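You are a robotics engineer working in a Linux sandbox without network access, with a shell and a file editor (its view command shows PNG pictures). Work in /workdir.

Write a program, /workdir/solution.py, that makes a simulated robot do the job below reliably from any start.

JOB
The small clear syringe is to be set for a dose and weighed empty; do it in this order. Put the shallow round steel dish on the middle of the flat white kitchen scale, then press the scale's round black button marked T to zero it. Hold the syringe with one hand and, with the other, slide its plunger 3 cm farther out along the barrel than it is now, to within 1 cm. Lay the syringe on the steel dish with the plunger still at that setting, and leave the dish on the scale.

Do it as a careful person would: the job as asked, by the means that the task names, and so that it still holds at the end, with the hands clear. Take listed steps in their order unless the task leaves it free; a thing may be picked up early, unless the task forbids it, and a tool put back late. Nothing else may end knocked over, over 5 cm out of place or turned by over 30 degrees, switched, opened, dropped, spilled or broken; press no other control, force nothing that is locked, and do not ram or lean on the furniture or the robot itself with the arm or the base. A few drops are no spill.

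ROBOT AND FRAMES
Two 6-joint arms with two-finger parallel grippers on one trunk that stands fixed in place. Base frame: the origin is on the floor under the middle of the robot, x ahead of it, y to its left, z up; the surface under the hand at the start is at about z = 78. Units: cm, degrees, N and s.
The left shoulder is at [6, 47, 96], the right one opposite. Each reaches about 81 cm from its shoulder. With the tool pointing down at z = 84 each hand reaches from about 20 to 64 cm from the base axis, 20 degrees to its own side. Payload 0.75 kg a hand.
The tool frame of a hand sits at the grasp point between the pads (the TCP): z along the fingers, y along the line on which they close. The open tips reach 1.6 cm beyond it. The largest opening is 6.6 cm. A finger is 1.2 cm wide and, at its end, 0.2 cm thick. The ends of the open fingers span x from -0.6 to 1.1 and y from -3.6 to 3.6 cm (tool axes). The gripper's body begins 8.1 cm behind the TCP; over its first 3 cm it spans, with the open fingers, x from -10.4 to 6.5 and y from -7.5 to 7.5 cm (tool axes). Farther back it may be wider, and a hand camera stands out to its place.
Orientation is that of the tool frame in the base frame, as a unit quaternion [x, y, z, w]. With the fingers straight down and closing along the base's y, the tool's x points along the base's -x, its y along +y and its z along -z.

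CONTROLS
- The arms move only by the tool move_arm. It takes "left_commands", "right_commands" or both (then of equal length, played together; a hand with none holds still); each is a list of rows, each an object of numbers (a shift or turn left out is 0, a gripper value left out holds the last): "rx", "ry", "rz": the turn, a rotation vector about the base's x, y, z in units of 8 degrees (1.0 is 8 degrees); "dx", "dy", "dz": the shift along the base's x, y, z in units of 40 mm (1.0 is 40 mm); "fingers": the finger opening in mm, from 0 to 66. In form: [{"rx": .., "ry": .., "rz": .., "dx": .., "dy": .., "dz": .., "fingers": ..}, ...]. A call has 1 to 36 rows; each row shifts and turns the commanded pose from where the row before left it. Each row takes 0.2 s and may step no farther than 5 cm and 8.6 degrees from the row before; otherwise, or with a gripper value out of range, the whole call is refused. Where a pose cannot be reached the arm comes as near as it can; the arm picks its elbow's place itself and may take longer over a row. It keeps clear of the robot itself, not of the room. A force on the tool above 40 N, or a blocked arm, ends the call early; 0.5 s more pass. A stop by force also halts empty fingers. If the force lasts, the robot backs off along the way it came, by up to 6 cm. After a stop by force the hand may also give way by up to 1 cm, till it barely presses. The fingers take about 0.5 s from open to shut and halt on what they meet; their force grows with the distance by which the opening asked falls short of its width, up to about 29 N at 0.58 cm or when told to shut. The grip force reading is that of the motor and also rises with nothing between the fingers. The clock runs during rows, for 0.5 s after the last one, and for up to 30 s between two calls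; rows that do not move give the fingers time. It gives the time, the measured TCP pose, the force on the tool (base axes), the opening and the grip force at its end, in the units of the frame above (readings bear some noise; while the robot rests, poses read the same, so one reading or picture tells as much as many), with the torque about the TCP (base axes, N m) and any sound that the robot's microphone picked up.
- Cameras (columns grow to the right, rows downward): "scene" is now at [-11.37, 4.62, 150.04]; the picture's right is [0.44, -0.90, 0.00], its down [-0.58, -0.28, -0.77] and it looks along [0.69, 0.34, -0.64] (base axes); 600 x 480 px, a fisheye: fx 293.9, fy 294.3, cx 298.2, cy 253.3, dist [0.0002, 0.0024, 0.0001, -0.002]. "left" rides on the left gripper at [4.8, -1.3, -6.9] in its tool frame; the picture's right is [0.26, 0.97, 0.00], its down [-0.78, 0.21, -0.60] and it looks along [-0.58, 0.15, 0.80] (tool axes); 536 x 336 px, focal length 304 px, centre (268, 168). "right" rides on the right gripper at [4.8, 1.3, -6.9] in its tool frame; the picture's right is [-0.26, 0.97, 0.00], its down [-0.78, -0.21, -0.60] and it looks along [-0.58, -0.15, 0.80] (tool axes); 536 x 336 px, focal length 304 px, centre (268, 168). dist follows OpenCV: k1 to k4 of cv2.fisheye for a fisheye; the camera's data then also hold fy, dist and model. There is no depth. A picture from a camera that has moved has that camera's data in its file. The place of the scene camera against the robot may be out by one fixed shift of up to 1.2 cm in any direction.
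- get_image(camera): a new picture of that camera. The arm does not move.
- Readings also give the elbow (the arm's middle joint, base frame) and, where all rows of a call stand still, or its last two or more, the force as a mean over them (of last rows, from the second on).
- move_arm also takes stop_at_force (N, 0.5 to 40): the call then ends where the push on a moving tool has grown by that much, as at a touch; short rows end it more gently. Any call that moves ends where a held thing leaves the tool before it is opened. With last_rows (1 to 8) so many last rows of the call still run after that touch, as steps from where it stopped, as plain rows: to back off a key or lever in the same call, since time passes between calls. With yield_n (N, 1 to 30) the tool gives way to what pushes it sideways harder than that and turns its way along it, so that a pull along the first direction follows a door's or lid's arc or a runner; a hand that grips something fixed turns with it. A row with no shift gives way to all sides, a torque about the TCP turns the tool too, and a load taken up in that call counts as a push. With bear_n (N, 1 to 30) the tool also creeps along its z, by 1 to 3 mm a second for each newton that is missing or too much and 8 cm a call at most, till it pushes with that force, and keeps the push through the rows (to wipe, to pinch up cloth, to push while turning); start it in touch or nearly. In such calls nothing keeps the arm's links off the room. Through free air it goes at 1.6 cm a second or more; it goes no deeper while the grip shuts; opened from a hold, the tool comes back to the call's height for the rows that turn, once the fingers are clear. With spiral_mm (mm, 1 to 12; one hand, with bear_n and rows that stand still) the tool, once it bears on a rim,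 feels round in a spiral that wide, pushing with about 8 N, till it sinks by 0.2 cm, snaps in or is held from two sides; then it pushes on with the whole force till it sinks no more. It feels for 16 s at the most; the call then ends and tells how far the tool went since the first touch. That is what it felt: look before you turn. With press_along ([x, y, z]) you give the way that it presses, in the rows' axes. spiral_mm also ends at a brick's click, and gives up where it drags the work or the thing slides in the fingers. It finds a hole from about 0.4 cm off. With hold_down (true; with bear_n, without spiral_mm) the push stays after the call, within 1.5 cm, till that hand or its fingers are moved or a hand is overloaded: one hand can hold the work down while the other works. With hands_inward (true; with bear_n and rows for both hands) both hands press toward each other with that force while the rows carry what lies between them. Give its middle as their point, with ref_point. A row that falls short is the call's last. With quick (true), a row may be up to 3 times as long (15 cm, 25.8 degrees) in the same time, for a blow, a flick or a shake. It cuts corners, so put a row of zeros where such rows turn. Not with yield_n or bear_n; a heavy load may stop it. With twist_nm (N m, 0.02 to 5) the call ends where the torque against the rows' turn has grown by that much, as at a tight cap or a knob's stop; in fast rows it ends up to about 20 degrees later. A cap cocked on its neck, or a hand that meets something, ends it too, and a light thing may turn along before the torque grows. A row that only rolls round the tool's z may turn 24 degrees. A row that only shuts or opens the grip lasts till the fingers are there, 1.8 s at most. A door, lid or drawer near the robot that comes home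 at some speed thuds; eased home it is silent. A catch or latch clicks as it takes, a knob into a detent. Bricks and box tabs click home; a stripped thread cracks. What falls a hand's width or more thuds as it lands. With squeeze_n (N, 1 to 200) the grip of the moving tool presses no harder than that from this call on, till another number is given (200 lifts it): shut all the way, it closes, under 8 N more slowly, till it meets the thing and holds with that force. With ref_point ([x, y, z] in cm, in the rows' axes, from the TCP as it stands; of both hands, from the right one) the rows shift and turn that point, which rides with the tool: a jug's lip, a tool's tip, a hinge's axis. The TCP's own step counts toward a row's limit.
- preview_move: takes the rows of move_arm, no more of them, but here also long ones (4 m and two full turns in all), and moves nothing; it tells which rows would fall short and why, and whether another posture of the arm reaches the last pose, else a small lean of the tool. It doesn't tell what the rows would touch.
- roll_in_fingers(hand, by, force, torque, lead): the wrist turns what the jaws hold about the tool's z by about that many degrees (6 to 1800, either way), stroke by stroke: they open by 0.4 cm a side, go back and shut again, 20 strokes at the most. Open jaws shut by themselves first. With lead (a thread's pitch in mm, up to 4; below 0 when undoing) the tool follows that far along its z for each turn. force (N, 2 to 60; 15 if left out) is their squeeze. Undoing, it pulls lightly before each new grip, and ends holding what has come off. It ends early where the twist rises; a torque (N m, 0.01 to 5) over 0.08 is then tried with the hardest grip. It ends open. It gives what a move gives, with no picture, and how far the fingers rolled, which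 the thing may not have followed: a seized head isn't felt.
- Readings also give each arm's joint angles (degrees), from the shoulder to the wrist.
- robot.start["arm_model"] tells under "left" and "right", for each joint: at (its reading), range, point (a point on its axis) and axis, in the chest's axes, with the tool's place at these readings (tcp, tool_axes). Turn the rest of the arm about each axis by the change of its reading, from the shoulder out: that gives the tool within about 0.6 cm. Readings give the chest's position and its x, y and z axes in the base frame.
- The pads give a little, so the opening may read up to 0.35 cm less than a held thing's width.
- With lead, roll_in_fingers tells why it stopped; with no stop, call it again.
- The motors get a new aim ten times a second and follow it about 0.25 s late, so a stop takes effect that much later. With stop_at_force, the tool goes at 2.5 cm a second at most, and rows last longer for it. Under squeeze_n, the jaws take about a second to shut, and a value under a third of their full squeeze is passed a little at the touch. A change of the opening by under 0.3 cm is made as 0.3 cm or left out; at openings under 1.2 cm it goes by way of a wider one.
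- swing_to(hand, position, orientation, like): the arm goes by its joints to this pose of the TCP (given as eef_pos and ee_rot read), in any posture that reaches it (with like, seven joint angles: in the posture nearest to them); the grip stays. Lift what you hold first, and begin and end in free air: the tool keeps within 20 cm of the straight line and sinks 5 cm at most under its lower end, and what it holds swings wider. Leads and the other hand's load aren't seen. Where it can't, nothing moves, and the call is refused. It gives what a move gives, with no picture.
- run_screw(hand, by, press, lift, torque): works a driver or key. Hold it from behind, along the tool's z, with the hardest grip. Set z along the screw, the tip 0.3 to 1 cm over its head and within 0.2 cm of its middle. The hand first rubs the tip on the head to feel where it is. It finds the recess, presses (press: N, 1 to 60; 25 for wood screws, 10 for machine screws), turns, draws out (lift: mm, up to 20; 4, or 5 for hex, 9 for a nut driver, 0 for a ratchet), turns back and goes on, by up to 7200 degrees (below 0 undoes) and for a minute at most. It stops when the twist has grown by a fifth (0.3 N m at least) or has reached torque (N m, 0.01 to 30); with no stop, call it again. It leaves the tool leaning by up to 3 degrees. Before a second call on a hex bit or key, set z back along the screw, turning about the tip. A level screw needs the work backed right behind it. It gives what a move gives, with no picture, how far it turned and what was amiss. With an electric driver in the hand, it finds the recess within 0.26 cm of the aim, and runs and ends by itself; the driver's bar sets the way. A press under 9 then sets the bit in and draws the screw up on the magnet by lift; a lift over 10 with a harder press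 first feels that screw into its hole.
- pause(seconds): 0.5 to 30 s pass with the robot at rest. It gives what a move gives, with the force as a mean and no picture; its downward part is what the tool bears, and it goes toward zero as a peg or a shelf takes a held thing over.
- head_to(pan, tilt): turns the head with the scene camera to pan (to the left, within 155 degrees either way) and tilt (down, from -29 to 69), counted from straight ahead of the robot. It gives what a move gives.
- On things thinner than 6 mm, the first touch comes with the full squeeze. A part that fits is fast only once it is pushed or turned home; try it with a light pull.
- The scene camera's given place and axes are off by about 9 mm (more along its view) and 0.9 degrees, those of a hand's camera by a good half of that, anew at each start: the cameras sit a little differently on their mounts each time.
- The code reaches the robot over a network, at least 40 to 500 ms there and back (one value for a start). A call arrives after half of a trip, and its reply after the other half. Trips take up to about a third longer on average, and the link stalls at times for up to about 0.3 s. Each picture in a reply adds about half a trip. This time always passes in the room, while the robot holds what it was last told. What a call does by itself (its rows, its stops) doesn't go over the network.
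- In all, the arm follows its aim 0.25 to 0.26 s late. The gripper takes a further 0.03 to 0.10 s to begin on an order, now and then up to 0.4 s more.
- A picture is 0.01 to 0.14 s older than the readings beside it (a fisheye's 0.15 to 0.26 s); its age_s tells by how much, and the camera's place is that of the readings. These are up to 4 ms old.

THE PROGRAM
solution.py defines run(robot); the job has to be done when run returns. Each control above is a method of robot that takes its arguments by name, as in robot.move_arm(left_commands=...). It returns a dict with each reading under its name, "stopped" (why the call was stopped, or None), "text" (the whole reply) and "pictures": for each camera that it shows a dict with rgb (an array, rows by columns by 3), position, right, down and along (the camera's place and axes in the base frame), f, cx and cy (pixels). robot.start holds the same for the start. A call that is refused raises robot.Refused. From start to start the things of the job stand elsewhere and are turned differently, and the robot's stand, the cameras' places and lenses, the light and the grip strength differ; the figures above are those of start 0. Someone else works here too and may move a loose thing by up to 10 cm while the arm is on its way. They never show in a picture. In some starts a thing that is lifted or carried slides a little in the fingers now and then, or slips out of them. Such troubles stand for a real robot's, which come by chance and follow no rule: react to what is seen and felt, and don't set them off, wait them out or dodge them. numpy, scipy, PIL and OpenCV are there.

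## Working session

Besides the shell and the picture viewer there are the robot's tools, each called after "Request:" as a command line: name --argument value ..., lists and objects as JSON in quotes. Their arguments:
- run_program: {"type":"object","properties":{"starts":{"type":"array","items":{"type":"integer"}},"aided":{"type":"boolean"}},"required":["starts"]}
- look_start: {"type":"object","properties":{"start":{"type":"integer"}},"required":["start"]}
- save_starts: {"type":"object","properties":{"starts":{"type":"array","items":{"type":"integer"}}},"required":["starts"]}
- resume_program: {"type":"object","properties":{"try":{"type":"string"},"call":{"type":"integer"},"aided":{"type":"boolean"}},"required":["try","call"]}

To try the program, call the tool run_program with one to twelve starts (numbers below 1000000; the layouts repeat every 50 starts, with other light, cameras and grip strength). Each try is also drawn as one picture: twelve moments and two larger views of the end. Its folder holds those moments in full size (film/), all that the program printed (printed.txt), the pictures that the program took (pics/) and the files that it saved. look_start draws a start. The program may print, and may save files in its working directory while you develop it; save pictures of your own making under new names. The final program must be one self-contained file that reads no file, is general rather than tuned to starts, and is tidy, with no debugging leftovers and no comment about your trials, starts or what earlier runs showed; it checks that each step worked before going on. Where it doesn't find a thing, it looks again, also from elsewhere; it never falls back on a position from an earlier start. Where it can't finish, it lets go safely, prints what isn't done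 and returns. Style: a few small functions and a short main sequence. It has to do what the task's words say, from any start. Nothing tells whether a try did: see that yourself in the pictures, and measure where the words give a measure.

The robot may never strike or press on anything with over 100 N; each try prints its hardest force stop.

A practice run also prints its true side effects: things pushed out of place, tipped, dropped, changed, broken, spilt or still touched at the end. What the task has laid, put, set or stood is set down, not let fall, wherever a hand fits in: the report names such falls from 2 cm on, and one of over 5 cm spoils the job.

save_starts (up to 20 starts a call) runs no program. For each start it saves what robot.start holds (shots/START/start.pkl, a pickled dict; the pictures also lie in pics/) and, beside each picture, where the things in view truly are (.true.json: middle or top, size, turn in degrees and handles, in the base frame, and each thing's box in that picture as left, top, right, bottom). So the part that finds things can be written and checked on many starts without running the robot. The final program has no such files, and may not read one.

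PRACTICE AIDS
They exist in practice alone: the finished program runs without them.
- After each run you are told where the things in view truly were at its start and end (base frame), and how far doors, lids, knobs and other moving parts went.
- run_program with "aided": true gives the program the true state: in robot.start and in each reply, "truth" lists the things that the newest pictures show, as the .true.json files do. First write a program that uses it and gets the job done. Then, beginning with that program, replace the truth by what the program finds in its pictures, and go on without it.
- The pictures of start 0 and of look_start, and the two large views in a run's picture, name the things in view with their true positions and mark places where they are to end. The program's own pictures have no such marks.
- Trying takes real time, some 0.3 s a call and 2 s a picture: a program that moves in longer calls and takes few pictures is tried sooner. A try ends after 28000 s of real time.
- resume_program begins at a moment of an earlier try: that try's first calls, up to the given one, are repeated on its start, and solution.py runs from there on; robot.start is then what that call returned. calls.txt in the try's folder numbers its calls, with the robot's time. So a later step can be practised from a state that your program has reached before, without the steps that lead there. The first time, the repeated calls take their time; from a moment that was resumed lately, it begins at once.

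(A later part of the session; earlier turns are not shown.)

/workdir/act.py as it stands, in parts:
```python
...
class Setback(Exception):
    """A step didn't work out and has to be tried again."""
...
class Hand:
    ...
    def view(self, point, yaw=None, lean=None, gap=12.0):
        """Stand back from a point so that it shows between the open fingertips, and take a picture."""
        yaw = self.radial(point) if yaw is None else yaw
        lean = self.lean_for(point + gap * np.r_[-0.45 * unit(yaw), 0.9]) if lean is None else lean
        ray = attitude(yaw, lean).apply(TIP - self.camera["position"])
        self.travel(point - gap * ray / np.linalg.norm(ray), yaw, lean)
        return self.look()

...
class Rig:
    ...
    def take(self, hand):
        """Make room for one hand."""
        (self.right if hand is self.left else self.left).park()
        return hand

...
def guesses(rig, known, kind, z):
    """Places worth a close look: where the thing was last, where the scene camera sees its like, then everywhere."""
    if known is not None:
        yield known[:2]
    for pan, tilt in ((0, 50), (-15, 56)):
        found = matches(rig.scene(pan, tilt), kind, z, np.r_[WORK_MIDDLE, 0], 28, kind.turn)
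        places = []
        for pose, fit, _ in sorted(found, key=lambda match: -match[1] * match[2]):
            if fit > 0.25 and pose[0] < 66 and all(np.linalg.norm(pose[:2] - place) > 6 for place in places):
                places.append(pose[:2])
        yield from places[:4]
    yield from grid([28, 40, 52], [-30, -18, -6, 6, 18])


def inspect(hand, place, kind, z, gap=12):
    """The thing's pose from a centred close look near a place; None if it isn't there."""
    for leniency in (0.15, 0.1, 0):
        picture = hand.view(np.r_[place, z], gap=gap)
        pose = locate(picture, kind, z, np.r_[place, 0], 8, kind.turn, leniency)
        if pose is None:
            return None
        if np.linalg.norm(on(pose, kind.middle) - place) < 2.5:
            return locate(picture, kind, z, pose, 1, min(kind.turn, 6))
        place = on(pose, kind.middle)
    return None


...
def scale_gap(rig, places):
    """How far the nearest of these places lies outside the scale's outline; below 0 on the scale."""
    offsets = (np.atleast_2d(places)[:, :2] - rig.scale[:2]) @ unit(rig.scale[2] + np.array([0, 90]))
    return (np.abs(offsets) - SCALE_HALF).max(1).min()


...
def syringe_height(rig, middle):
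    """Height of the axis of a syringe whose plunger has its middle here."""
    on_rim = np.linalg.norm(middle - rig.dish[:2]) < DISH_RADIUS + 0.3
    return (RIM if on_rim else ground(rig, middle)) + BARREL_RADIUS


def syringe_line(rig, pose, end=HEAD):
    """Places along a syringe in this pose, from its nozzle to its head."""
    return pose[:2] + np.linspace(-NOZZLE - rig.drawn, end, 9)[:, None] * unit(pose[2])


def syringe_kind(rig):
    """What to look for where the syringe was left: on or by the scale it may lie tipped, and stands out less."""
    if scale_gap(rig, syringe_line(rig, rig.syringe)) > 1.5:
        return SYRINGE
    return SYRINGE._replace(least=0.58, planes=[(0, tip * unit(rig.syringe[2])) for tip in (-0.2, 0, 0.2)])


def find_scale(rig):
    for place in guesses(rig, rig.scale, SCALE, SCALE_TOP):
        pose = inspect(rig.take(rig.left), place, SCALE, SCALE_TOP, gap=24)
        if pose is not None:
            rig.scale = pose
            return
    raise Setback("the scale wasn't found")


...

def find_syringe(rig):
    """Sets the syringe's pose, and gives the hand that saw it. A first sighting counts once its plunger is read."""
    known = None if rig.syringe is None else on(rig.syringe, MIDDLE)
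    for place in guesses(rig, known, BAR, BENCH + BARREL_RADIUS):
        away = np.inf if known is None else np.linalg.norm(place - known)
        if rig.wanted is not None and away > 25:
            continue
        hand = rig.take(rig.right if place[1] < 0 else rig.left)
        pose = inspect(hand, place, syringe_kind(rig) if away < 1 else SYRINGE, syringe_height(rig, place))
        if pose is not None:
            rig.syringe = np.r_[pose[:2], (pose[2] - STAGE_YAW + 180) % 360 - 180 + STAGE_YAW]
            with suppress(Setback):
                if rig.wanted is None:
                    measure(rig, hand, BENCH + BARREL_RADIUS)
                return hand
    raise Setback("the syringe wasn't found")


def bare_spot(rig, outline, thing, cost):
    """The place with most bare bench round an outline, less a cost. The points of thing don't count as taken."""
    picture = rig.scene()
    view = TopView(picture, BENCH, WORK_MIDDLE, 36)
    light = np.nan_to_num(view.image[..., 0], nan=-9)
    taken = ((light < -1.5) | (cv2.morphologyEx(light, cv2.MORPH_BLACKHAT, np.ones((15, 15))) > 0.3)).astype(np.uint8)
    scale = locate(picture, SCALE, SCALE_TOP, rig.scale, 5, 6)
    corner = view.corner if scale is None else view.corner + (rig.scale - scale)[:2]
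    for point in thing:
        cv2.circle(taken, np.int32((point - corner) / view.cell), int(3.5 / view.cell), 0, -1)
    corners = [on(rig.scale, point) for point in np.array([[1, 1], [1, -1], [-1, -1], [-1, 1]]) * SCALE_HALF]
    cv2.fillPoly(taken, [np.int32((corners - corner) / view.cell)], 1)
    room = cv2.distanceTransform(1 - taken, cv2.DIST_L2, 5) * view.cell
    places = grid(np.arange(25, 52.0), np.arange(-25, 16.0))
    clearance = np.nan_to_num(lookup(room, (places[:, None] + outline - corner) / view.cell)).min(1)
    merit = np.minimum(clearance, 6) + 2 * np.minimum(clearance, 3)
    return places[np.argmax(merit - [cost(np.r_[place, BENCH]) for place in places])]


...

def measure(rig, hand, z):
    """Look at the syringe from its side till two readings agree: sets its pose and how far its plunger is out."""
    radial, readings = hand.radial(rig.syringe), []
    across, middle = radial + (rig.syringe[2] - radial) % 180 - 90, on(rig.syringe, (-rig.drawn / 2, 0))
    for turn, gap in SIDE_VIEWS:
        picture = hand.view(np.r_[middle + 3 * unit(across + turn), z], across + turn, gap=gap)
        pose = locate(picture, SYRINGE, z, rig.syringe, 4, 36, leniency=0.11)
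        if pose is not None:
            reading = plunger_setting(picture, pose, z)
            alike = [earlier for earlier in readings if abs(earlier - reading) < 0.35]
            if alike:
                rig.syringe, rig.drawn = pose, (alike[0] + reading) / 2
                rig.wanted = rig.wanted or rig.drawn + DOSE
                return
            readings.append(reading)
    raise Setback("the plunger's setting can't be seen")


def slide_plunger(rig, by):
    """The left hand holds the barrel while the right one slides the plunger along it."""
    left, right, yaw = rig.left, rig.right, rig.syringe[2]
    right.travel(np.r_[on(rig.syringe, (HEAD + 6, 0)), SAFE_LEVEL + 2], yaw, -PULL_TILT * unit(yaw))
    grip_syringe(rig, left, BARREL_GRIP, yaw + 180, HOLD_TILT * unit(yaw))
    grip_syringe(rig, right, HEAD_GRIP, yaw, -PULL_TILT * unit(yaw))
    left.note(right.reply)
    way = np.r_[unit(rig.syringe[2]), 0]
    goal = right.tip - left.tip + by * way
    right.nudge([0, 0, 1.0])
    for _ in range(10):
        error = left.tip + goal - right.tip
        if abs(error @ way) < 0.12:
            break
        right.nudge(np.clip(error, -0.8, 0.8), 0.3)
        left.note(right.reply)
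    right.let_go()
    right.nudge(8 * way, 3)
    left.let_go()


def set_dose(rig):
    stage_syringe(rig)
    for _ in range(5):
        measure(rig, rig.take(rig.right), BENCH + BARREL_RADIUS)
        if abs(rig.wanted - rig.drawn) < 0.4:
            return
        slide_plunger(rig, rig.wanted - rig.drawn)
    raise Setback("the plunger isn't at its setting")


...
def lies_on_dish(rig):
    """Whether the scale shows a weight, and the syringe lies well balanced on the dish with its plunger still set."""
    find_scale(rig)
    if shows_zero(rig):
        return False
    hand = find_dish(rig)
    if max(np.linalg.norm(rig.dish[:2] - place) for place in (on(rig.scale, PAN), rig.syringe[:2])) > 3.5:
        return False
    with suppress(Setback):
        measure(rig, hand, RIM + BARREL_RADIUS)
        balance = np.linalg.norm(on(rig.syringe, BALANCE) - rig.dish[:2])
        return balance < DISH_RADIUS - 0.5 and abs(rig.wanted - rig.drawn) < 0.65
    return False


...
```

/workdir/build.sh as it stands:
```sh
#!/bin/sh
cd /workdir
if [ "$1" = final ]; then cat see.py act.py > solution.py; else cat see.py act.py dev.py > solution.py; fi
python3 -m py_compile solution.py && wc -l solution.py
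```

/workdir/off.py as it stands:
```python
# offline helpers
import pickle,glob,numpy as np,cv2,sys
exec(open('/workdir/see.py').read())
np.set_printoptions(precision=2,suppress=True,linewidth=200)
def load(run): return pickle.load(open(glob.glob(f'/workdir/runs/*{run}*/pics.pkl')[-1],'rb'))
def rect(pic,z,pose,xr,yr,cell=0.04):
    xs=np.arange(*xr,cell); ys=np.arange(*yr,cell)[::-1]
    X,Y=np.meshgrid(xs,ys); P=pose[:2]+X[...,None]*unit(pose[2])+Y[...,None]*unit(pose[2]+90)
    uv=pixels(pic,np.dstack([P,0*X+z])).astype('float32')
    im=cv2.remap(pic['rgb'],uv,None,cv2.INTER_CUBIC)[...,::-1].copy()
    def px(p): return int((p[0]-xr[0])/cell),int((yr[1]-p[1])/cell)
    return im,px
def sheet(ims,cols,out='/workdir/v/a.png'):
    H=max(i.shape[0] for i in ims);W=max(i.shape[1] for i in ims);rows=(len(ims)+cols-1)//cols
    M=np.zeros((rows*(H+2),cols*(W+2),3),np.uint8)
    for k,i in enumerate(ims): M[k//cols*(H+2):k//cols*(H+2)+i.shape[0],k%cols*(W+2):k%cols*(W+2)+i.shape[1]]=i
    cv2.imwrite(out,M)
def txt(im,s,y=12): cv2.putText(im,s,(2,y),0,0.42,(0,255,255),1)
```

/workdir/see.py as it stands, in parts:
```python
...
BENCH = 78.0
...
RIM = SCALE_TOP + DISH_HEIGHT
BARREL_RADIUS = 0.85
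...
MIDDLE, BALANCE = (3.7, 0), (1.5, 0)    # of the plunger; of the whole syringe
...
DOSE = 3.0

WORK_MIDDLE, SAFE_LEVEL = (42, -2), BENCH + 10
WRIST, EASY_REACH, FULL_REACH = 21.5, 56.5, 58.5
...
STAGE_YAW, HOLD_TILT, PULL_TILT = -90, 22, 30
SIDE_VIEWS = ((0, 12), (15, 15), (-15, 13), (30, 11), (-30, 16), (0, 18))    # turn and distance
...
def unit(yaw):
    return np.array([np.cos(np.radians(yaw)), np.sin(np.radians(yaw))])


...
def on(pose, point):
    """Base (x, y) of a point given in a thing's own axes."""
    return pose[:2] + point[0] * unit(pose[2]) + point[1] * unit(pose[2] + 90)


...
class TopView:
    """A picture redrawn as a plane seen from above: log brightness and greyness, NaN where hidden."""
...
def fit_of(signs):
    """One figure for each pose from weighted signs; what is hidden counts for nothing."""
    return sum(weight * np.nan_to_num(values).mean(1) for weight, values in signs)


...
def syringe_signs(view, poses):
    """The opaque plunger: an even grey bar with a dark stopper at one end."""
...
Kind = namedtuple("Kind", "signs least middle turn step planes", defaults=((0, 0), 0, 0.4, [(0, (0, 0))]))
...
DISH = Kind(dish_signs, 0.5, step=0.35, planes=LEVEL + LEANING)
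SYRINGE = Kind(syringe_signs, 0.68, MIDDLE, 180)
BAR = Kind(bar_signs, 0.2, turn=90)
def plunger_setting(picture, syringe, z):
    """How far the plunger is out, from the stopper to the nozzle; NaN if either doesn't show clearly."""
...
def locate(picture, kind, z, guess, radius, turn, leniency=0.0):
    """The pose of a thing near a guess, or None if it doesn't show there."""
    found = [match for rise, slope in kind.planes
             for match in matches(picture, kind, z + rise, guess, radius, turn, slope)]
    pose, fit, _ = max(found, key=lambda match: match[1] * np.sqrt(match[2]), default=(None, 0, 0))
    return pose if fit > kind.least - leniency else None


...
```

```bash
cd /workdir; cat > t46.py <<'E'
from off import *
A=pickle.load(open('syr.pkl','rb')); n=0
for e in A:
    far=np.linalg.norm(on(e['pose'],MIDDLE)-e['mid'][:2])
    if e['good'] or far<8 or e['sight']<0.5: continue
    v=TopView(e['pic'],e['z'],e['pose'],15); fit=fit_of(syringe_signs(v,e['pose']))[0]/e['sight']
    if fit<0.5: continue
    n+=1; r=plunger_setting(e['pic'],e['pose'],e['z'])
    if np.isfinite(r): print(e['run'],e['call'],e['pose'],round(fit,2),r)
print(n)
E
python3 t46.py
python3 - <<'E'
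a=open('/workdir/act.py').read()
i=a.index('def syringe_kind'); j=a.index('def find_scale')
a=a[:i]+'''def syringe_kind(rig):
    """On or by the scale the syringe may lie tipped along its length."""
    if rig.syringe is None or scale_gap(rig, syringe_line(rig, rig.syringe)) > 1.5:
        return SYRINGE
    return SYRINGE._replace(planes=[(0, tip * unit(rig.syringe[2])) for tip in (-0.2, 0, 0.2)])


'''+a[j:]
i=a.index('def measure'); j=a.index('def slide_plunger')
a=a[:i]+a[j:]
i=a.index('def find_syringe'); j=a.index('def bare_spot')
a=a[:i]+'''def measure(rig, hand, guess, z):
    """Look at the syringe from its side till two readings agree: sets its pose and how far its plunger is out."""
    radial, readings = hand.radial(guess), []
    across, middle = radial + (guess[2] - radial) % 180 - 90, on(guess, (-rig.drawn / 2, 0))
    for turn, gap in SIDE_VIEWS:
        picture = hand.view(np.r_[middle + 3 * unit(across + turn), z], across + turn, gap=gap)
        pose = locate(picture, SYRINGE, z, guess, 4, 36)
        if pose is not None:
            reading = plunger_setting(picture, pose, z)
            alike = [earlier for earlier in readings if abs(earlier - reading) < 0.35]
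            if alike:
                rig.syringe, rig.drawn = pose, (alike[0] + reading) / 2
                rig.wanted = rig.wanted or rig.drawn + DOSE
                return
            readings.append(reading)
    raise Setback("the plunger's setting can't be seen")


def find_syringe(rig):
    """Sets the syringe's pose, and gives the hand that saw it. At a new place it counts once its plunger is read."""
    known = None if rig.syringe is None else on(rig.syringe, MIDDLE)
    for place in guesses(rig, known, BAR, BENCH + BARREL_RADIUS):
        hand = rig.take(rig.right if place[1] < 0 else rig.left)
        pose = inspect(hand, place, syringe_kind(rig), syringe_height(rig, place))
        if pose is None:
            continue
        pose[2] = (pose[2] - STAGE_YAW + 180) % 360 - 180 + STAGE_YAW
        if known is not None and np.linalg.norm(on(pose, MIDDLE) - known) < 6:
            rig.syringe = pose
            return hand
        with suppress(Setback):
            measure(rig, hand, pose, syringe_height(rig, on(pose, MIDDLE)))
            return hand
    raise Setback("the syringe wasn't found")


'''+a[j:]
a=a.replace("measure(rig, rig.take(rig.right), BENCH + BARREL_RADIUS)","measure(rig, rig.take(rig.right), rig.syringe, BENCH + BARREL_RADIUS)")
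a=a.replace("measure(rig, hand, RIM + BARREL_RADIUS)","measure(rig, hand, rig.syringe, RIM + BARREL_RADIUS)")
a=a.replace('''        if pose is None:
            return None
        if np.linalg.norm(on(pose, kind.middle) - place) < 2.5:''','''        if pose is None or np.abs(on(pose, kind.middle) - WORK_MIDDLE).max() > WORK_HALF + 4:
            return None
        if np.linalg.norm(on(pose, kind.middle) - place) < 2.5:''')
a=a.replace("np.r_[WORK_MIDDLE, 0], 28, kind.turn)","np.r_[WORK_MIDDLE, 0], WORK_HALF, kind.turn)")
open('/workdir/act.py','w').write(a)
s=open('/workdir/see.py').read()
s=s.replace("SYRINGE = Kind(syringe_signs, 0.68, MIDDLE, 180)","SYRINGE = Kind(syringe_signs, 0.58, MIDDLE, 180)")
s=s.replace("WORK_MIDDLE, SAFE_LEVEL = (42, -2), BENCH + 10","WORK_MIDDLE, WORK_HALF, SAFE_LEVEL = (42, -2), 28, BENCH + 10")
open('/workdir/see.py','w').write(s)
E
grep -n "measure(" act.py
```

```text
023_start116 735 [36.12 13.87 39.87] 0.51 4.149999999999972
126
308:def measure(rig, hand, guess, z):
339:            measure(rig, hand, pose, syringe_height(rig, on(pose, MIDDLE)))
520:        measure(rig, rig.take(rig.right), rig.syringe, BENCH + BARREL_RADIUS)
548:        measure(rig, hand, rig.syringe, RIM + BARREL_RADIUS)
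```

```bash
cd /workdir; ./build.sh
```

```text
1041 solution.py
```

Request:
run_program --starts '[179,180,181,182,183,184,185,186,187,189]' --aided true

```text
start 179: the program ran to its end; ended at 388 s after 278 calls; force stops 0; side effects: none; picture: runs/027_start179/film.png
truly, at the start (base frame, cm): screw dish middle [32.5, -10.9, 79.2], turned 65.0 degrees; kitchen scale pan top [45.0, 10.2, 79.8], turned 180.0 degrees; kitchen scale tare button middle [39.5, 20.6, 79.9], slid to -0.0 (shut 0.0, open 0.2); syringe middle [48.4, -11.7, 78.8], turned -98.0 degrees; syringe plunger middle [47.9, -15.1, 78.9], slid to 1.0 (shut 0.0, open 5.4); kitchen scale middle [45.0, 12.0, 78.9], turned 180.0 degrees; striped mug middle [58.6, -40.9, 82.5], turned -149.0 degrees; torch switch middle [66.3, -11.5, 81.6], slid to -0.0 (shut 0.0, open 0.6); blue screwdriver middle [68.7, -25.6, 78.7], turned -172.0 degrees; pocket torch middle [67.2, -11.1, 79.7], turned 20.0 degrees; flat brush middle [65.8, -32.7, 78.4], turned -170.0 degrees; espresso cup middle [63.0, 5.0, 80.8], turned -160.0 degrees; coffee spout middle [54.2, -60.6, 92.6], slid to 0.0 (shut 0.0, open 1.2)
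truly, at the end (base frame, cm): screw dish middle [45.0, 11.2, 81.0], turned 90.0 degrees; kitchen scale pan top [45.0, 10.2, 79.8], turned 180.0 degrees; kitchen scale tare button middle [39.5, 20.6, 79.9], slid to -0.0 (shut 0.0, open 0.2); syringe middle [44.9, 13.2, 82.9], turned -89.0 degrees; syringe plunger middle [45.0, 6.7, 82.7], slid to 4.06 (shut 0.0, open 5.4); cup size dial middle [56.8, -52.5, 105.6], turned to 0.0 degrees (shut 0.0, open 120.0); kitchen scale middle [45.0, 12.0, 78.9], turned 180.0 degrees; drip grid middle [46.0, -59.9, 81.3], turned 180.0 degrees; striped mug middle [58.6, -40.9, 82.5], turned -149.0 degrees; casing screw middle [60.7, 28.7, 78.2], turned -20.0 degrees; pliers middle [60.2, 39.2, 78.8], turned 158.0 degrees; drip tray middle [55.2, -61.3, 80.5], slid to 11.5 (shut 0.0, open 23.0); casing screw middle [63.6, 26.9, 78.2], turned -125.0 degrees; aroma dial middle [56.7, -68.5, 105.3], turned to 0.0 degrees (shut 0.0, open 120.0); flat brush middle [65.8, -32.7, 78.4], turned -170.0 degrees; blue screwdriver middle [68.7, -25.6, 78.7], turned -172.0 degrees
truly, parts that move: kitchen scale tare button slides from 0 (shut) to 2 (open) mm: -0 at the start, -0 to 2 on the way, -0 at the end; syringe plunger slides from 0 (shut) to 54 (open) mm: 10 at the start, 10 to 40.6 on the way, 40.6 at the end; torch switch slides from 0 (shut) to 6 (open) mm: -0 at the start, -0 to -0 on the way, -0 at the end; coffee spout slides from 0 (shut) to 12 (open) mm: 0 at the start, 0 to 0 on the way, 0 at the end; drip tray slides from 0 (shut) to 230 (open) mm: 115 at the start, 115 to 115 on the way, 115 at the end; aroma dial turns from 0 (shut) to 120 (open) degrees: 0 at the start, 0 to 0 on the way, 0 at the end; cup size dial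 turns from 0 (shut) to 120 (open) degrees: 0 at the start, 0 to 0 on the way, 0 at the end
Done.
calls 278 pics 48 time 387.6

start 180: the program ran to its end; ended at 340 s after 254 calls; force stops 0; side effects: none; picture: runs/027_start180/film.png
truly, at the start (base frame, cm): screw dish middle [24.0, -10.4, 79.2], turned 92.0 degrees; kitchen scale pan top [40.0, 10.2, 79.8], turned 180.0 degrees; kitchen scale tare button middle [34.5, 20.6, 79.9], slid to -0.0 (shut 0.0, open 0.2); syringe middle [38.4, -18.3, 78.8], turned -159.0 degrees; syringe plunger middle [35.2, -19.6, 78.9], slid to 1.0 (shut 0.0, open 5.4); kitchen scale middle [40.0, 12.0, 78.9], turned 180.0 degrees; torch switch middle [61.3, -11.5, 81.6], slid to -0.0 (shut 0.0, open 0.6); striped mug middle [53.6, -40.9, 82.5], turned -149.0 degrees; blue screwdriver middle [63.7, -25.6, 78.7], turned -172.0 degrees; pocket torch middle [62.2, -11.1, 79.7], turned 20.0 degrees; flat brush middle [60.8, -32.7, 78.4], turned -170.0 degrees; espresso cup middle [58.0, 5.0, 80.8], turned -160.0 degrees; grey screwdriver middle [74.9, -23.0, 79.1], turned -178.0 degrees; coffee spout middle [49.2, -60.6, 92.6], slid to 0.0 (shut 0.0, open 1.2); lid middle [75.0, 0.0, 93.3], turned -100.0 degrees; drip grid middle [41.0, -59.9, 81.3], turned 180.0 degrees
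truly, at the end (base frame, cm): screw dish middle [39.2, 9.8, 81.0], turned 118.0 degrees; kitchen scale pan top [40.0, 10.2, 79.8], turned 180.0 degrees; kitchen scale tare button middle [34.5, 20.6, 79.9], slid to -0.0 (shut 0.0, open 0.2); syringe middle [38.9, 11.4, 82.9], turned -88.0 degrees; syringe plunger middle [39.1, 4.9, 82.6], slid to 4.1 (shut 0.0, open 5.4); striped mug middle [53.6, -40.9, 82.5], turned -149.0 degrees; drip grid middle [41.0, -59.9, 81.3], turned 180.0 degrees; kitchen scale middle [40.0, 12.0, 78.9], turned 180.0 degrees; casing screw middle [55.7, 28.7, 78.2], turned -20.0 degrees; pliers middle [55.2, 39.2, 78.8], turned 158.0 degrees; hex key middle [50.5, 56.5, 78.2], turned -65.0 degrees; casing screw middle [58.6, 26.9, 78.2], turned -125.0 degrees; drip tray middle [50.2, -61.2, 80.5], slid to 11.5 (shut 0.0, open 23.0); flat brush middle [60.8, -32.7, 78.4], turned -170.0 degrees; flat screwdriver middle [58.0, 49.5, 79.5], turned -163.0 degrees; blue screwdriver middle [63.7, -25.6, 78.7], turned -172.0 degrees
truly, parts that move: kitchen scale tare button slides from 0 (shut) to 2 (open) mm: -0 at the start, -0 to 2 on the way, -0 at the end; syringe plunger slides from 0 (shut) to 54 (open) mm: 10 at the start, 10 to 41 on the way, 41 at the end; torch switch slides from 0 (shut) to 6 (open) mm: -0 at the start, -0 to -0 on the way, -0 at the end; coffee spout slides from 0 (shut) to 12 (open) mm: 0 at the start, 0 to 0 on the way, 0 at the end; drip tray slides from 0 (shut) to 230 (open) mm: 115 at the start, 115 to 115 on the way, 115 at the end
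Done.
calls 254 pics 42 time 339.8

start 181: the program ran to its end; ended at 343 s after 273 calls; force stops 0; side effects: none; picture: runs/027_start181/film.png
truly, at the start (base frame, cm): screw dish middle [29.3, -13.0, 79.2], turned -112.0 degrees; kitchen scale pan top [45.0, 10.2, 79.8], turned 180.0 degrees; kitchen scale tare button middle [39.5, 20.6, 79.9], slid to -0.0 (shut 0.0, open 0.2); syringe middle [43.0, -16.5, 78.8], turned -66.0 degrees; syringe plunger middle [44.4, -19.6, 78.9], slid to 1.0 (shut 0.0, open 5.4); striped mug middle [58.6, -40.9, 82.5], turned -149.0 degrees; cup size dial middle [56.8, -52.5, 105.6], turned to 0.0 degrees (shut 0.0, open 120.0); kitchen scale middle [45.0, 12.0, 78.9], turned 180.0 degrees; blue screwdriver middle [68.7, -25.6, 78.7], turned -172.0 degrees; flat brush middle [65.8, -32.7, 78.4], turned -170.0 degrees; coffee spout middle [54.2, -60.6, 92.6], slid to 0.0 (shut 0.0, open 1.2); drip grid middle [46.0, -59.9, 81.3], turned 180.0 degrees; pocket torch middle [67.2, -11.1, 79.7], turned 20.0 degrees; drip tray middle [55.2, -61.3, 80.5], slid to 11.5 (shut 0.0, open 23.0); grey screwdriver middle [79.9, -23.0, 79.1], turned -178.0 degrees; espresso cup middle [63.0, 5.0, 80.8], turned -160.0 degrees
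truly, at the end (base frame, cm): screw dish middle [44.5, 10.5, 81.0], turned -82.0 degrees; kitchen scale pan top [45.0, 10.2, 79.8], turned 180.0 degrees; kitchen scale tare button middle [39.5, 20.6, 79.9], slid to -0.0 (shut 0.0, open 0.2); syringe middle [42.9, 13.2, 82.9], turned -86.0 degrees; syringe plunger middle [43.3, 6.8, 82.7], slid to 4.02 (shut 0.0, open 5.4); cup size dial middle [56.8, -52.5, 105.6], turned to 0.0 degrees (shut 0.0, open 120.0); kitchen scale middle [45.0, 12.0, 78.9], turned 180.0 degrees; drip grid middle [46.0, -59.9, 81.3], turned 180.0 degrees; striped mug middle [58.6, -40.9, 82.5], turned -149.0 degrees; casing screw middle [60.7, 28.7, 78.2], turned -20.0 degrees; pliers middle [60.2, 39.2, 78.8], turned 158.0 degrees; hex key middle [55.5, 56.5, 78.2], turned -65.0 degrees; drip tray middle [55.2, -61.3, 80.5], slid to 11.5 (shut 0.0, open 23.0); casing screw middle [63.6, 26.9, 78.2], turned -125.0 degrees; flat brush middle [65.8, -32.7, 78.4], turned -170.0 degrees; blue screwdriver middle [68.7, -25.6, 78.7], turned -172.0 degrees
truly, parts that move: kitchen scale tare button slides from 0 (shut) to 2 (open) mm: -0 at the start, -0 to 2 on the way, -0 at the end; syringe plunger slides from 0 (shut) to 54 (open) mm: 10 at the start, 10 to 40.2 on the way, 40.2 at the end; cup size dial turns from 0 (shut) to 120 (open) degrees: 0 at the start, 0 to 0 on the way, 0 at the end; coffee spout slides from 0 (shut) to 12 (open) mm: 0 at the start, 0 to 0 on the way, 0 at the end; drip tray slides from 0 (shut) to 230 (open) mm: 115 at the start, 115 to 115 on the way, 115 at the end; torch switch slides from 0 (shut) to 6 (open) mm: -0 at the start, -0 to -0 on the way, -0 at the end
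Setback: a thing is no longer where it was seen
Done.
calls 273 pics 47 time 342.8

start 182: the program ran to its end; ended at 385 s after 311 calls; force stops 0; side effects: none; picture: runs/027_start182/film.png
truly, at the start (base frame, cm): screw dish middle [40.5, -1.1, 79.2], turned 10.0 degrees; kitchen scale pan top [50.0, 15.2, 79.8], turned 180.0 degrees; kitchen scale tare button middle [44.5, 25.6, 79.9], slid to -0.0 (shut 0.0, open 0.2); syringe middle [55.1, -4.4, 78.8], turned -125.0 degrees; syringe plunger middle [53.1, -7.2, 78.9], slid to 1.0 (shut 0.0, open 5.4); kitchen scale middle [50.0, 17.0, 78.9], turned 180.0 degrees; striped mug middle [63.6, -35.9, 82.5], turned -149.0 degrees; cup size dial middle [61.8, -47.5, 105.6], turned to 0.0 degrees (shut 0.0, open 120.0); torch switch middle [71.3, -6.5, 81.6], slid to -0.0 (shut 0.0, open 0.6); blue screwdriver middle [73.7, -20.6, 78.7], turned -172.0 degrees
truly, at the end (base frame, cm): screw dish middle [50.0, 15.7, 81.0], turned 28.0 degrees; kitchen scale pan top [50.0, 15.2, 79.8], turned 180.0 degrees; kitchen scale tare button middle [44.5, 25.6, 79.9], slid to -0.0 (shut 0.0, open 0.2); syringe middle [49.5, 17.4, 82.9], turned -85.0 degrees; syringe plunger middle [50.1, 11.0, 82.6], slid to 3.97 (shut 0.0, open 5.4); kitchen scale middle [50.0, 17.0, 78.9], turned 180.0 degrees; cup size dial middle [61.8, -47.5, 105.6], turned to 0.0 degrees (shut 0.0, open 120.0); drip grid middle [51.0, -54.9, 81.3], turned 180.0 degrees; striped mug middle [63.6, -35.9, 82.5], turned -149.0 degrees; drip tray middle [60.2, -56.3, 80.5], slid to 11.5 (shut 0.0, open 23.0); casing screw middle [65.7, 33.7, 78.2], turned -20.0 degrees; aroma dial middle [61.7, -63.5, 105.3], turned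 to 0.0 degrees (shut 0.0, open 120.0); pliers middle [65.2, 44.2, 78.8], turned 158.0 degrees
truly, parts that move: kitchen scale tare button slides from 0 (shut) to 2 (open) mm: -0 at the start, -0 to 2 on the way, -0 at the end; syringe plunger slides from 0 (shut) to 54 (open) mm: 10 at the start, 10 to 39.7 on the way, 39.7 at the end; cup size dial turns from 0 (shut) to 120 (open) degrees: 0 at the start, 0 to 0 on the way, 0 at the end; torch switch slides from 0 (shut) to 6 (open) mm: -0 at the start, -0 to -0 on the way, -0 at the end; drip tray slides from 0 (shut) to 230 (open) mm: 115 at the start, 115 to 115 on the way, 115 at the end; aroma dial turns from 0 (shut) to 120 (open) degrees: 0 at the start, 0 to 0 on the way, 0 at the end
Done.
calls 311 pics 47 time 384.7

start 183: the program ran to its end; ended at 401 s after 319 calls; force stops 0; side effects: none; picture: runs/027_start183/film.png
truly, at the start (base frame, cm): screw dish middle [30.6, -7.9, 79.2], turned -97.0 degrees; kitchen scale pan top [45.0, 15.2, 79.8], turned 180.0 degrees; kitchen scale tare button middle [39.5, 25.6, 79.9], slid to -0.0 (shut 0.0, open 0.2); syringe middle [51.5, -14.9, 78.8], turned 175.0 degrees; syringe plunger middle [48.1, -14.6, 78.9], slid to 1.0 (shut 0.0, open 5.4); kitchen scale middle [45.0, 17.0, 78.9], turned 180.0 degrees; striped mug middle [58.6, -35.9, 82.5], turned -149.0 degrees; blue screwdriver middle [68.7, -20.6, 78.7], turned -172.0 degrees; espresso cup middle [63.0, 10.0, 80.8], turned -160.0 degrees; flat brush middle [65.8, -27.7, 78.4], turned -170.0 degrees; coffee spout middle [54.2, -55.6, 92.6], slid to 0.0 (shut 0.0, open 1.2); drip grid middle [46.0, -54.9, 81.3], turned 180.0 degrees; pocket torch middle [67.2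, -6.1, 79.7], turned 20.0 degrees; casing screw middle [60.7, 33.7, 78.2], turned -20.0 degrees; casing screw middle [63.6, 31.9, 78.2], turned -125.0 degrees; espresso cup middle [71.0, 15.0, 80.8], turned -90.0 degrees
truly, at the end (base frame, cm): screw dish middle [44.5, 15.4, 81.0], turned -75.0 degrees; kitchen scale pan top [45.0, 15.2, 79.8], turned 180.0 degrees; kitchen scale tare button middle [39.5, 25.6, 79.9], slid to -0.0 (shut 0.0, open 0.2); syringe middle [44.2, 17.1, 82.9], turned -87.0 degrees; syringe plunger middle [44.5, 10.7, 82.6], slid to 3.98 (shut 0.0, open 5.4); cup size dial middle [56.8, -47.5, 105.6], turned to 0.0 degrees (shut 0.0, open 120.0); kitchen scale middle [45.0, 17.0, 78.9], turned 180.0 degrees; drip grid middle [46.0, -54.9, 81.3], turned 180.0 degrees; coffee spout middle [54.2, -55.6, 92.6], slid to 0.0 (shut 0.0, open 1.2); striped mug middle [58.6, -35.9, 82.5], turned -149.0 degrees; drip tray middle [55.2, -56.3, 80.5], slid to 11.5 (shut 0.0, open 23.0); pliers middle [60.2, 44.2, 78.8], turned 158.0 degrees; casing screw middle [63.6, 31.9, 78.2], turned -125.0 degrees; grounds box middle [59.0, -57.4, 83.3], turned 180.0 degrees; flat brush middle [65.8, -27.7, 78.4], turned -170.0 degrees
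truly, parts that move: kitchen scale tare button slides from 0 (shut) to 2 (open) mm: -0 at the start, -0 to 2 on the way, -0 at the end; syringe plunger slides from 0 (shut) to 54 (open) mm: 10 at the start, 10 to 39.8 on the way, 39.8 at the end; coffee spout slides from 0 (shut) to 12 (open) mm: 0 at the start, 0 to 0 on the way, 0 at the end; torch switch slides from 0 (shut) to 6 (open) mm: -0 at the start, -0 to -0 on the way, -0 at the end; drip tray slides from 0 (shut) to 230 (open) mm: 115 at the start, 115 to 115 on the way, 115 at the end; aroma dial turns from 0 (shut) to 120 (open) degrees: 0 at the start, 0 to 0 on the way, 0 at the end; cup size dial turns from 0 (shut) to 120 (open) degrees: 0 at the start, 0 to 0 on the way, 0 at the end
Done.
calls 319 pics 49 time 400.9

start 184: the program ran to its end; ended at 417 s after 332 calls; force stops 0; side effects: none; picture: runs/027_start184/film.png
truly, at the start (base frame, cm): screw dish middle [29.8, -11.9, 79.2], turned -19.0 degrees; kitchen scale pan top [45.0, 10.2, 79.8], turned 180.0 degrees; kitchen scale tare button middle [39.5, 20.6, 79.9], slid to -0.0 (shut 0.0, open 0.2); syringe middle [43.0, -18.1, 78.8], turned -108.0 degrees; syringe plunger middle [41.9, -21.3, 78.9], slid to 1.0 (shut 0.0, open 5.4); kitchen scale middle [45.0, 12.0, 78.9], turned 180.0 degrees; cup size dial middle [56.8, -52.5, 105.6], turned to 0.0 degrees (shut 0.0, open 120.0); espresso cup middle [63.0, 5.0, 80.8], turned -160.0 degrees; striped mug middle [58.6, -40.9, 82.5], turned -149.0 degrees; blue screwdriver middle [68.7, -25.6, 78.7], turned -172.0 degrees; casing screw middle [60.7, 28.7, 78.2], turned -20.0 degrees; torch switch middle [66.3, -11.5, 81.6], slid to -0.0 (shut 0.0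, open 0.6); flat brush middle [65.8, -32.7, 78.4], turned -170.0 degrees; casing screw middle [63.6, 26.9, 78.2], turned -125.0 degrees; coffee spout middle [54.2, -60.6, 92.6], slid to 0.0 (shut 0.0, open 1.2); pocket torch middle [67.2, -11.1, 79.7], turned 20.0 degrees
truly, at the end (base frame, cm): screw dish middle [44.5, 10.8, 81.0], turned -1.0 degrees; kitchen scale pan top [45.0, 10.2, 79.8], turned 180.0 degrees; kitchen scale tare button middle [39.5, 20.6, 79.9], slid to -0.0 (shut 0.0, open 0.2); syringe middle [44.4, 12.6, 82.9], turned -86.0 degrees; syringe plunger middle [44.9, 6.2, 82.6], slid to 4.03 (shut 0.0, open 5.4); cup size dial middle [56.8, -52.5, 105.6], turned to 0.0 degrees (shut 0.0, open 120.0); kitchen scale middle [45.0, 12.0, 78.9], turned 180.0 degrees; drip grid middle [46.0, -59.9, 81.3], turned 180.0 degrees; striped mug middle [58.6, -40.9, 82.5], turned -149.0 degrees; casing screw middle [60.7, 28.7, 78.2], turned -20.0 degrees; pliers middle [60.2, 39.2, 78.8], turned 158.0 degrees; hex key middle [55.5, 56.5, 78.2], turned -65.0 degrees; casing screw middle [63.6, 26.9, 78.2], turned -125.0 degrees; drip tray middle [55.2, -61.3, 80.5], slid to 11.5 (shut 0.0, open 23.0); flat brush middle [65.8, -32.7, 78.4], turned -170.0 degrees; aroma dial middle [56.7, -68.5, 105.3], turned to 0.0 degrees (shut 0.0, open 120.0)
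truly, parts that move: kitchen scale tare button slides from 0 (shut) to 2 (open) mm: -0 at the start, -0 to 2 on the way, -0 at the end; syringe plunger slides from 0 (shut) to 54 (open) mm: 10 at the start, 9.6 to 40.3 on the way, 40.3 at the end; cup size dial turns from 0 (shut) to 120 (open) degrees: 0 at the start, 0 to 0 on the way, 0 at the end; torch switch slides from 0 (shut) to 6 (open) mm: -0 at the start, -0 to -0 on the way, -0 at the end; coffee spout slides from 0 (shut) to 12 (open) mm: 0 at the start, 0 to 0 on the way, 0 at the end; drip tray slides from 0 (shut) to 230 (open) mm: 115 at the start, 115 to 115 on the way, 115 at the end; aroma dial turns from 0 (shut) to 120 (open) degrees: 0 at the start, 0 to 0 on the way, 0 at the end
Done.
calls 332 pics 51 time 417.3

start 185: the program ran to its end; ended at 378 s after 259 calls; force stops 0; side effects: none; picture: runs/027_start185/film.png
truly, at the start (base frame, cm): screw dish middle [29.4, -6.4, 79.2], turned -82.0 degrees; kitchen scale pan top [45.0, 10.2, 79.8], turned 180.0 degrees; kitchen scale tare button middle [39.5, 20.6, 79.9], slid to -0.0 (shut 0.0, open 0.2); syringe middle [39.0, -20.3, 78.8], turned 96.0 degrees; syringe plunger middle [38.6, -16.9, 78.9], slid to 1.0 (shut 0.0, open 5.4); kitchen scale middle [45.0, 12.0, 78.9], turned 180.0 degrees; torch switch middle [66.3, -11.5, 81.6], slid to -0.0 (shut 0.0, open 0.6); pocket torch middle [67.2, -11.1, 79.7], turned 20.0 degrees; blue screwdriver middle [68.7, -25.6, 78.7], turned -172.0 degrees; striped mug middle [58.6, -40.9, 82.5], turned -149.0 degrees; flat brush middle [65.8, -32.7, 78.4], turned -170.0 degrees; espresso cup middle [63.0, 5.0, 80.8], turned -160.0 degrees; grey screwdriver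 middle [79.9, -23.0, 79.1], turned -178.0 degrees
truly, at the end (base frame, cm): screw dish middle [44.5, 10.9, 81.0], turned -54.0 degrees; kitchen scale pan top [45.0, 10.2, 79.8], turned 180.0 degrees; kitchen scale tare button middle [39.5, 20.6, 79.9], slid to -0.0 (shut 0.0, open 0.2); syringe middle [44.5, 12.2, 82.9], turned -84.0 degrees; syringe plunger middle [45.1, 6.0, 82.6], slid to 3.83 (shut 0.0, open 5.4); cup size dial middle [56.8, -52.5, 105.6], turned to 0.0 degrees (shut 0.0, open 120.0); kitchen scale middle [45.0, 12.0, 78.9], turned 180.0 degrees; drip grid middle [46.0, -59.9, 81.3], turned 180.0 degrees; striped mug middle [58.6, -40.9, 82.5], turned -149.0 degrees; casing screw middle [60.7, 28.7, 78.2], turned -20.0 degrees; pliers middle [60.2, 39.2, 78.8], turned 158.0 degrees; casing screw middle [63.6, 26.9, 78.2], turned -125.0 degrees; drip tray middle [55.2, -61.3, 80.5], slid to 11.5 (shut 0.0, open 23.0); flat brush middle [65.8, -32.7, 78.4], turned -170.0 degrees; blue screwdriver middle [68.7, -25.6, 78.7], turned -172.0 degrees; flat screwdriver middle [63.0, 49.5, 79.5], turned -163.0 degrees
truly, parts that move: kitchen scale tare button slides from 0 (shut) to 2 (open) mm: -0 at the start, -0 to 2 on the way, -0 at the end; syringe plunger slides from 0 (shut) to 54 (open) mm: 10 at the start, 9.9 to 38.3 on the way, 38.3 at the end; torch switch slides from 0 (shut) to 6 (open) mm: -0 at the start, -0 to -0 on the way, -0 at the end; coffee spout slides from 0 (shut) to 12 (open) mm: 0 at the start, 0 to 0 on the way, 0 at the end; drip tray slides from 0 (shut) to 230 (open) mm: 115 at the start, 115 to 115 on the way, 115 at the end; aroma dial turns from 0 (shut) to 120 (open) degrees: 0 at the start, 0 to 0 on the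 way, 0 at the end; cup size dial turns from 0 (shut) to 120 (open) degrees: 0 at the start, 0 to 0 on the way, 0 at the end
Done.
calls 259 pics 43 time 378.3

start 186: the program ran to its end; ended at 382 s after 270 calls; force stops 0; side effects: none; picture: runs/027_start186/film.png
truly, at the start (base frame, cm): screw dish middle [32.1, -6.4, 79.2], turned 93.0 degrees; kitchen scale pan top [45.0, 10.2, 79.8], turned 180.0 degrees; kitchen scale tare button middle [39.5, 20.6, 79.9], slid to -0.0 (shut 0.0, open 0.2); syringe middle [43.1, -20.7, 78.8], turned -179.0 degrees; syringe plunger middle [39.7, -20.8, 78.9], slid to 1.0 (shut 0.0, open 5.4); kitchen scale middle [45.0, 12.0, 78.9], turned 180.0 degrees; cup size dial middle [56.8, -52.5, 105.6], turned to 0.0 degrees (shut 0.0, open 120.0); striped mug middle [58.6, -40.9, 82.5], turned -149.0 degrees; espresso cup middle [63.0, 5.0, 80.8], turned -160.0 degrees; blue screwdriver middle [68.7, -25.6, 78.7], turned -172.0 degrees; torch switch middle [66.3, -11.5, 81.6], slid to -0.0 (shut 0.0, open 0.6); flat brush middle [65.8, -32.7, 78.4], turned -170.0 degrees; pocket torch middle [67.2, -11.1, 79.7], turned 20.0 degrees; casing screw middle [60.7, 28.7, 78.2], turned -20.0 degrees; coffee spout middle [54.2, -60.6, 92.6], slid to 0.0 (shut 0.0, open 1.2); espresso cup middle [71.0, 10.0, 80.8], turned -90.0 degrees
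truly, at the end (base frame, cm): screw dish middle [45.1, 11.9, 81.0], turned 118.0 degrees; kitchen scale pan top [45.0, 10.2, 79.8], turned 180.0 degrees; kitchen scale tare button middle [39.5, 20.6, 79.9], slid to -0.0 (shut 0.0, open 0.2); syringe middle [44.7, 13.7, 82.9], turned -85.0 degrees; syringe plunger middle [45.3, 7.4, 82.7], slid to 3.87 (shut 0.0, open 5.4); cup size dial middle [56.8, -52.5, 105.6], turned to 0.0 degrees (shut 0.0, open 120.0); kitchen scale middle [45.0, 12.0, 78.9], turned 180.0 degrees; drip grid middle [46.0, -59.9, 81.3], turned 180.0 degrees; striped mug middle [58.6, -40.9, 82.5], turned -149.0 degrees; casing screw middle [60.7, 28.7, 78.2], turned -20.0 degrees; pliers middle [60.2, 39.2, 78.8], turned 158.0 degrees; hex key middle [55.5, 56.5, 78.2], turned -65.0 degrees; drip tray middle [55.2, -61.3, 80.5], slid to 11.5 (shut 0.0, open 23.0); casing screw middle [63.6, 26.9, 78.2], turned -125.0 degrees; aroma dial middle [56.7, -68.5, 105.3], turned to 0.0 degrees (shut 0.0, open 120.0); flat brush middle [65.8, -32.7, 78.4], turned -170.0 degrees
truly, parts that move: kitchen scale tare button slides from 0 (shut) to 2 (open) mm: -0 at the start, -0 to 2 on the way, -0 at the end; syringe plunger slides from 0 (shut) to 54 (open) mm: 10 at the start, 9.8 to 38.7 on the way, 38.7 at the end; cup size dial turns from 0 (shut) to 120 (open) degrees: 0 at the start, 0 to 0 on the way, 0 at the end; torch switch slides from 0 (shut) to 6 (open) mm: -0 at the start, -0 to -0 on the way, -0 at the end; coffee spout slides from 0 (shut) to 12 (open) mm: 0 at the start, 0 to 0 on the way, 0 at the end; drip tray slides from 0 (shut) to 230 (open) mm: 115 at the start, 115 to 115 on the way, 115 at the end; aroma dial turns from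 0 (shut) to 120 (open) degrees: 0 at the start, 0 to 0 on the way, 0 at the end
Done.
calls 270 pics 45 time 382.4

start 187: the program ran to its end; ended at 395 s after 267 calls; force stops 0; side effects: none; picture: runs/027_start187/film.png
truly, at the start (base frame, cm): screw dish middle [29.1, -2.6, 79.2], turned 5.0 degrees; kitchen scale pan top [45.0, 10.2, 79.8], turned 180.0 degrees; kitchen scale tare button middle [39.5, 20.6, 79.9], slid to -0.0 (shut 0.0, open 0.2); syringe middle [42.4, -14.5, 78.8], turned 120.0 degrees; syringe plunger middle [40.7, -11.6, 78.9], slid to 1.0 (shut 0.0, open 5.4); kitchen scale middle [45.0, 12.0, 78.9], turned 180.0 degrees; torch switch middle [66.3, -11.5, 81.6], slid to -0.0 (shut 0.0, open 0.6); pocket torch middle [67.2, -11.1, 79.7], turned 20.0 degrees; espresso cup middle [63.0, 5.0, 80.8], turned -160.0 degrees; blue screwdriver middle [68.7, -25.6, 78.7], turned -172.0 degrees; casing screw middle [60.7, 28.7, 78.2], turned -20.0 degrees; striped mug middle [58.6, -40.9, 82.5], turned -149.0 degrees; casing screw middle [63.6, 26.9, 78.2], turned -125.0 degrees; flat brush middle [65.8, -32.7, 78.4], turned -170.0 degrees; espresso cup middle [71.0, 10.0, 80.8], turned -90.0 degrees
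truly, at the end (base frame, cm): screw dish middle [45.0, 11.3, 81.0], turned 26.0 degrees; kitchen scale pan top [45.0, 10.2, 79.8], turned 180.0 degrees; kitchen scale tare button middle [39.5, 20.6, 79.9], slid to -0.0 (shut 0.0, open 0.2); syringe middle [44.7, 12.9, 82.9], turned -83.0 degrees; syringe plunger middle [45.5, 6.4, 82.6], slid to 4.09 (shut 0.0, open 5.4); cup size dial middle [56.8, -52.5, 105.6], turned to 0.0 degrees (shut 0.0, open 120.0); kitchen scale middle [45.0, 12.0, 78.9], turned 180.0 degrees; drip grid middle [46.0, -59.9, 81.3], turned 180.0 degrees; striped mug middle [58.6, -40.9, 82.5], turned -149.0 degrees; casing screw middle [60.7, 28.7, 78.2], turned -20.0 degrees; pliers middle [60.2, 39.2, 78.8], turned 158.0 degrees; hex key middle [55.5, 56.5, 78.2], turned -65.0 degrees; casing screw middle [63.6, 26.9, 78.2], turned -125.0 degrees; drip tray middle [55.2, -61.3, 80.5], slid to 11.5 (shut 0.0, open 23.0); flat brush middle [65.8, -32.7, 78.4], turned -170.0 degrees; blue screwdriver middle [68.7, -25.6, 78.7], turned -172.0 degrees
truly, parts that move: kitchen scale tare button slides from 0 (shut) to 2 (open) mm: -0 at the start, -0 to 2 on the way, -0 at the end; syringe plunger slides from 0 (shut) to 54 (open) mm: 10 at the start, 10 to 40.9 on the way, 40.9 at the end; torch switch slides from 0 (shut) to 6 (open) mm: -0 at the start, -0 to -0 on the way, -0 at the end; cup size dial turns from 0 (shut) to 120 (open) degrees: 0 at the start, 0 to 0 on the way, 0 at the end; power key slides from 0 (shut) to 2 (open) mm: -0 at the start, -0 to -0 on the way, -0 at the end; coffee key slides from 0 (shut) to 2 (open) mm: -0 at the start, -0 to -0 on the way, -0 at the end; rinse key slides from 0 (shut) to 2 (open) mm: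 -0 at the start, -0 to -0 on the way, -0 at the end; drip tray slides from 0 (shut) to 230 (open) mm: 115 at the start, 115 to 115 on the way, 115 at the end
Done.
calls 267 pics 44 time 394.6

start 189: the program ran to its end; ended at 361 s after 259 calls; force stops 0; side effects: none; picture: runs/027_start189/film.png
truly, at the start (base frame, cm): screw dish middle [34.0, -10.1, 79.2], turned -61.0 degrees; kitchen scale pan top [50.0, 10.2, 79.8], turned 180.0 degrees; kitchen scale tare button middle [44.5, 20.6, 79.9], slid to -0.0 (shut 0.0, open 0.2); syringe middle [48.7, -16.7, 78.8], turned -101.0 degrees; syringe plunger middle [48.0, -20.1, 78.9], slid to 1.0 (shut 0.0, open 5.4); kitchen scale middle [50.0, 12.0, 78.9], turned 180.0 degrees; striped mug middle [63.6, -40.9, 82.5], turned -149.0 degrees; drip grid middle [51.0, -59.9, 81.3], turned 180.0 degrees; espresso cup middle [68.0, 5.0, 80.8], turned -160.0 degrees; blue screwdriver middle [73.7, -25.6, 78.7], turned -172.0 degrees; flat brush middle [70.8, -32.7, 78.4], turned -170.0 degrees; casing screw middle [65.7, 28.7, 78.2], turned -20.0 degrees
truly, at the end (base frame, cm): screw dish middle [49.5, 10.1, 81.0], turned -38.0 degrees; kitchen scale pan top [50.0, 10.2, 79.8], turned 180.0 degrees; kitchen scale tare button middle [44.5, 20.6, 79.9], slid to -0.0 (shut 0.0, open 0.2); syringe middle [49.4, 11.8, 82.9], turned -92.0 degrees; syringe plunger middle [49.2, 5.4, 82.7], slid to 3.99 (shut 0.0, open 5.4); kitchen scale middle [50.0, 12.0, 78.9], turned 180.0 degrees; cup size dial middle [61.8, -52.5, 105.6], turned to 0.0 degrees (shut 0.0, open 120.0); drip grid middle [51.0, -59.9, 81.3], turned 180.0 degrees; striped mug middle [63.6, -40.9, 82.5], turned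 -149.0 degrees; casing screw middle [65.7, 28.7, 78.2], turned -20.0 degrees; pliers middle [65.2, 39.2, 78.8], turned 158.0 degrees
truly, parts that move: kitchen scale tare button slides from 0 (shut) to 2 (open) mm: -0 at the start, -0 to 2 on the way, -0 at the end; syringe plunger slides from 0 (shut) to 54 (open) mm: 10 at the start, 10 to 39.9 on the way, 39.9 at the end; torch switch slides from 0 (shut) to 6 (open) mm: -0 at the start, -0 to -0 on the way, -0 at the end; cup size dial turns from 0 (shut) to 120 (open) degrees: 0 at the start, 0 to 0 on the way, 0 at the end
Done.
calls 259 pics 42 time 360.8
```

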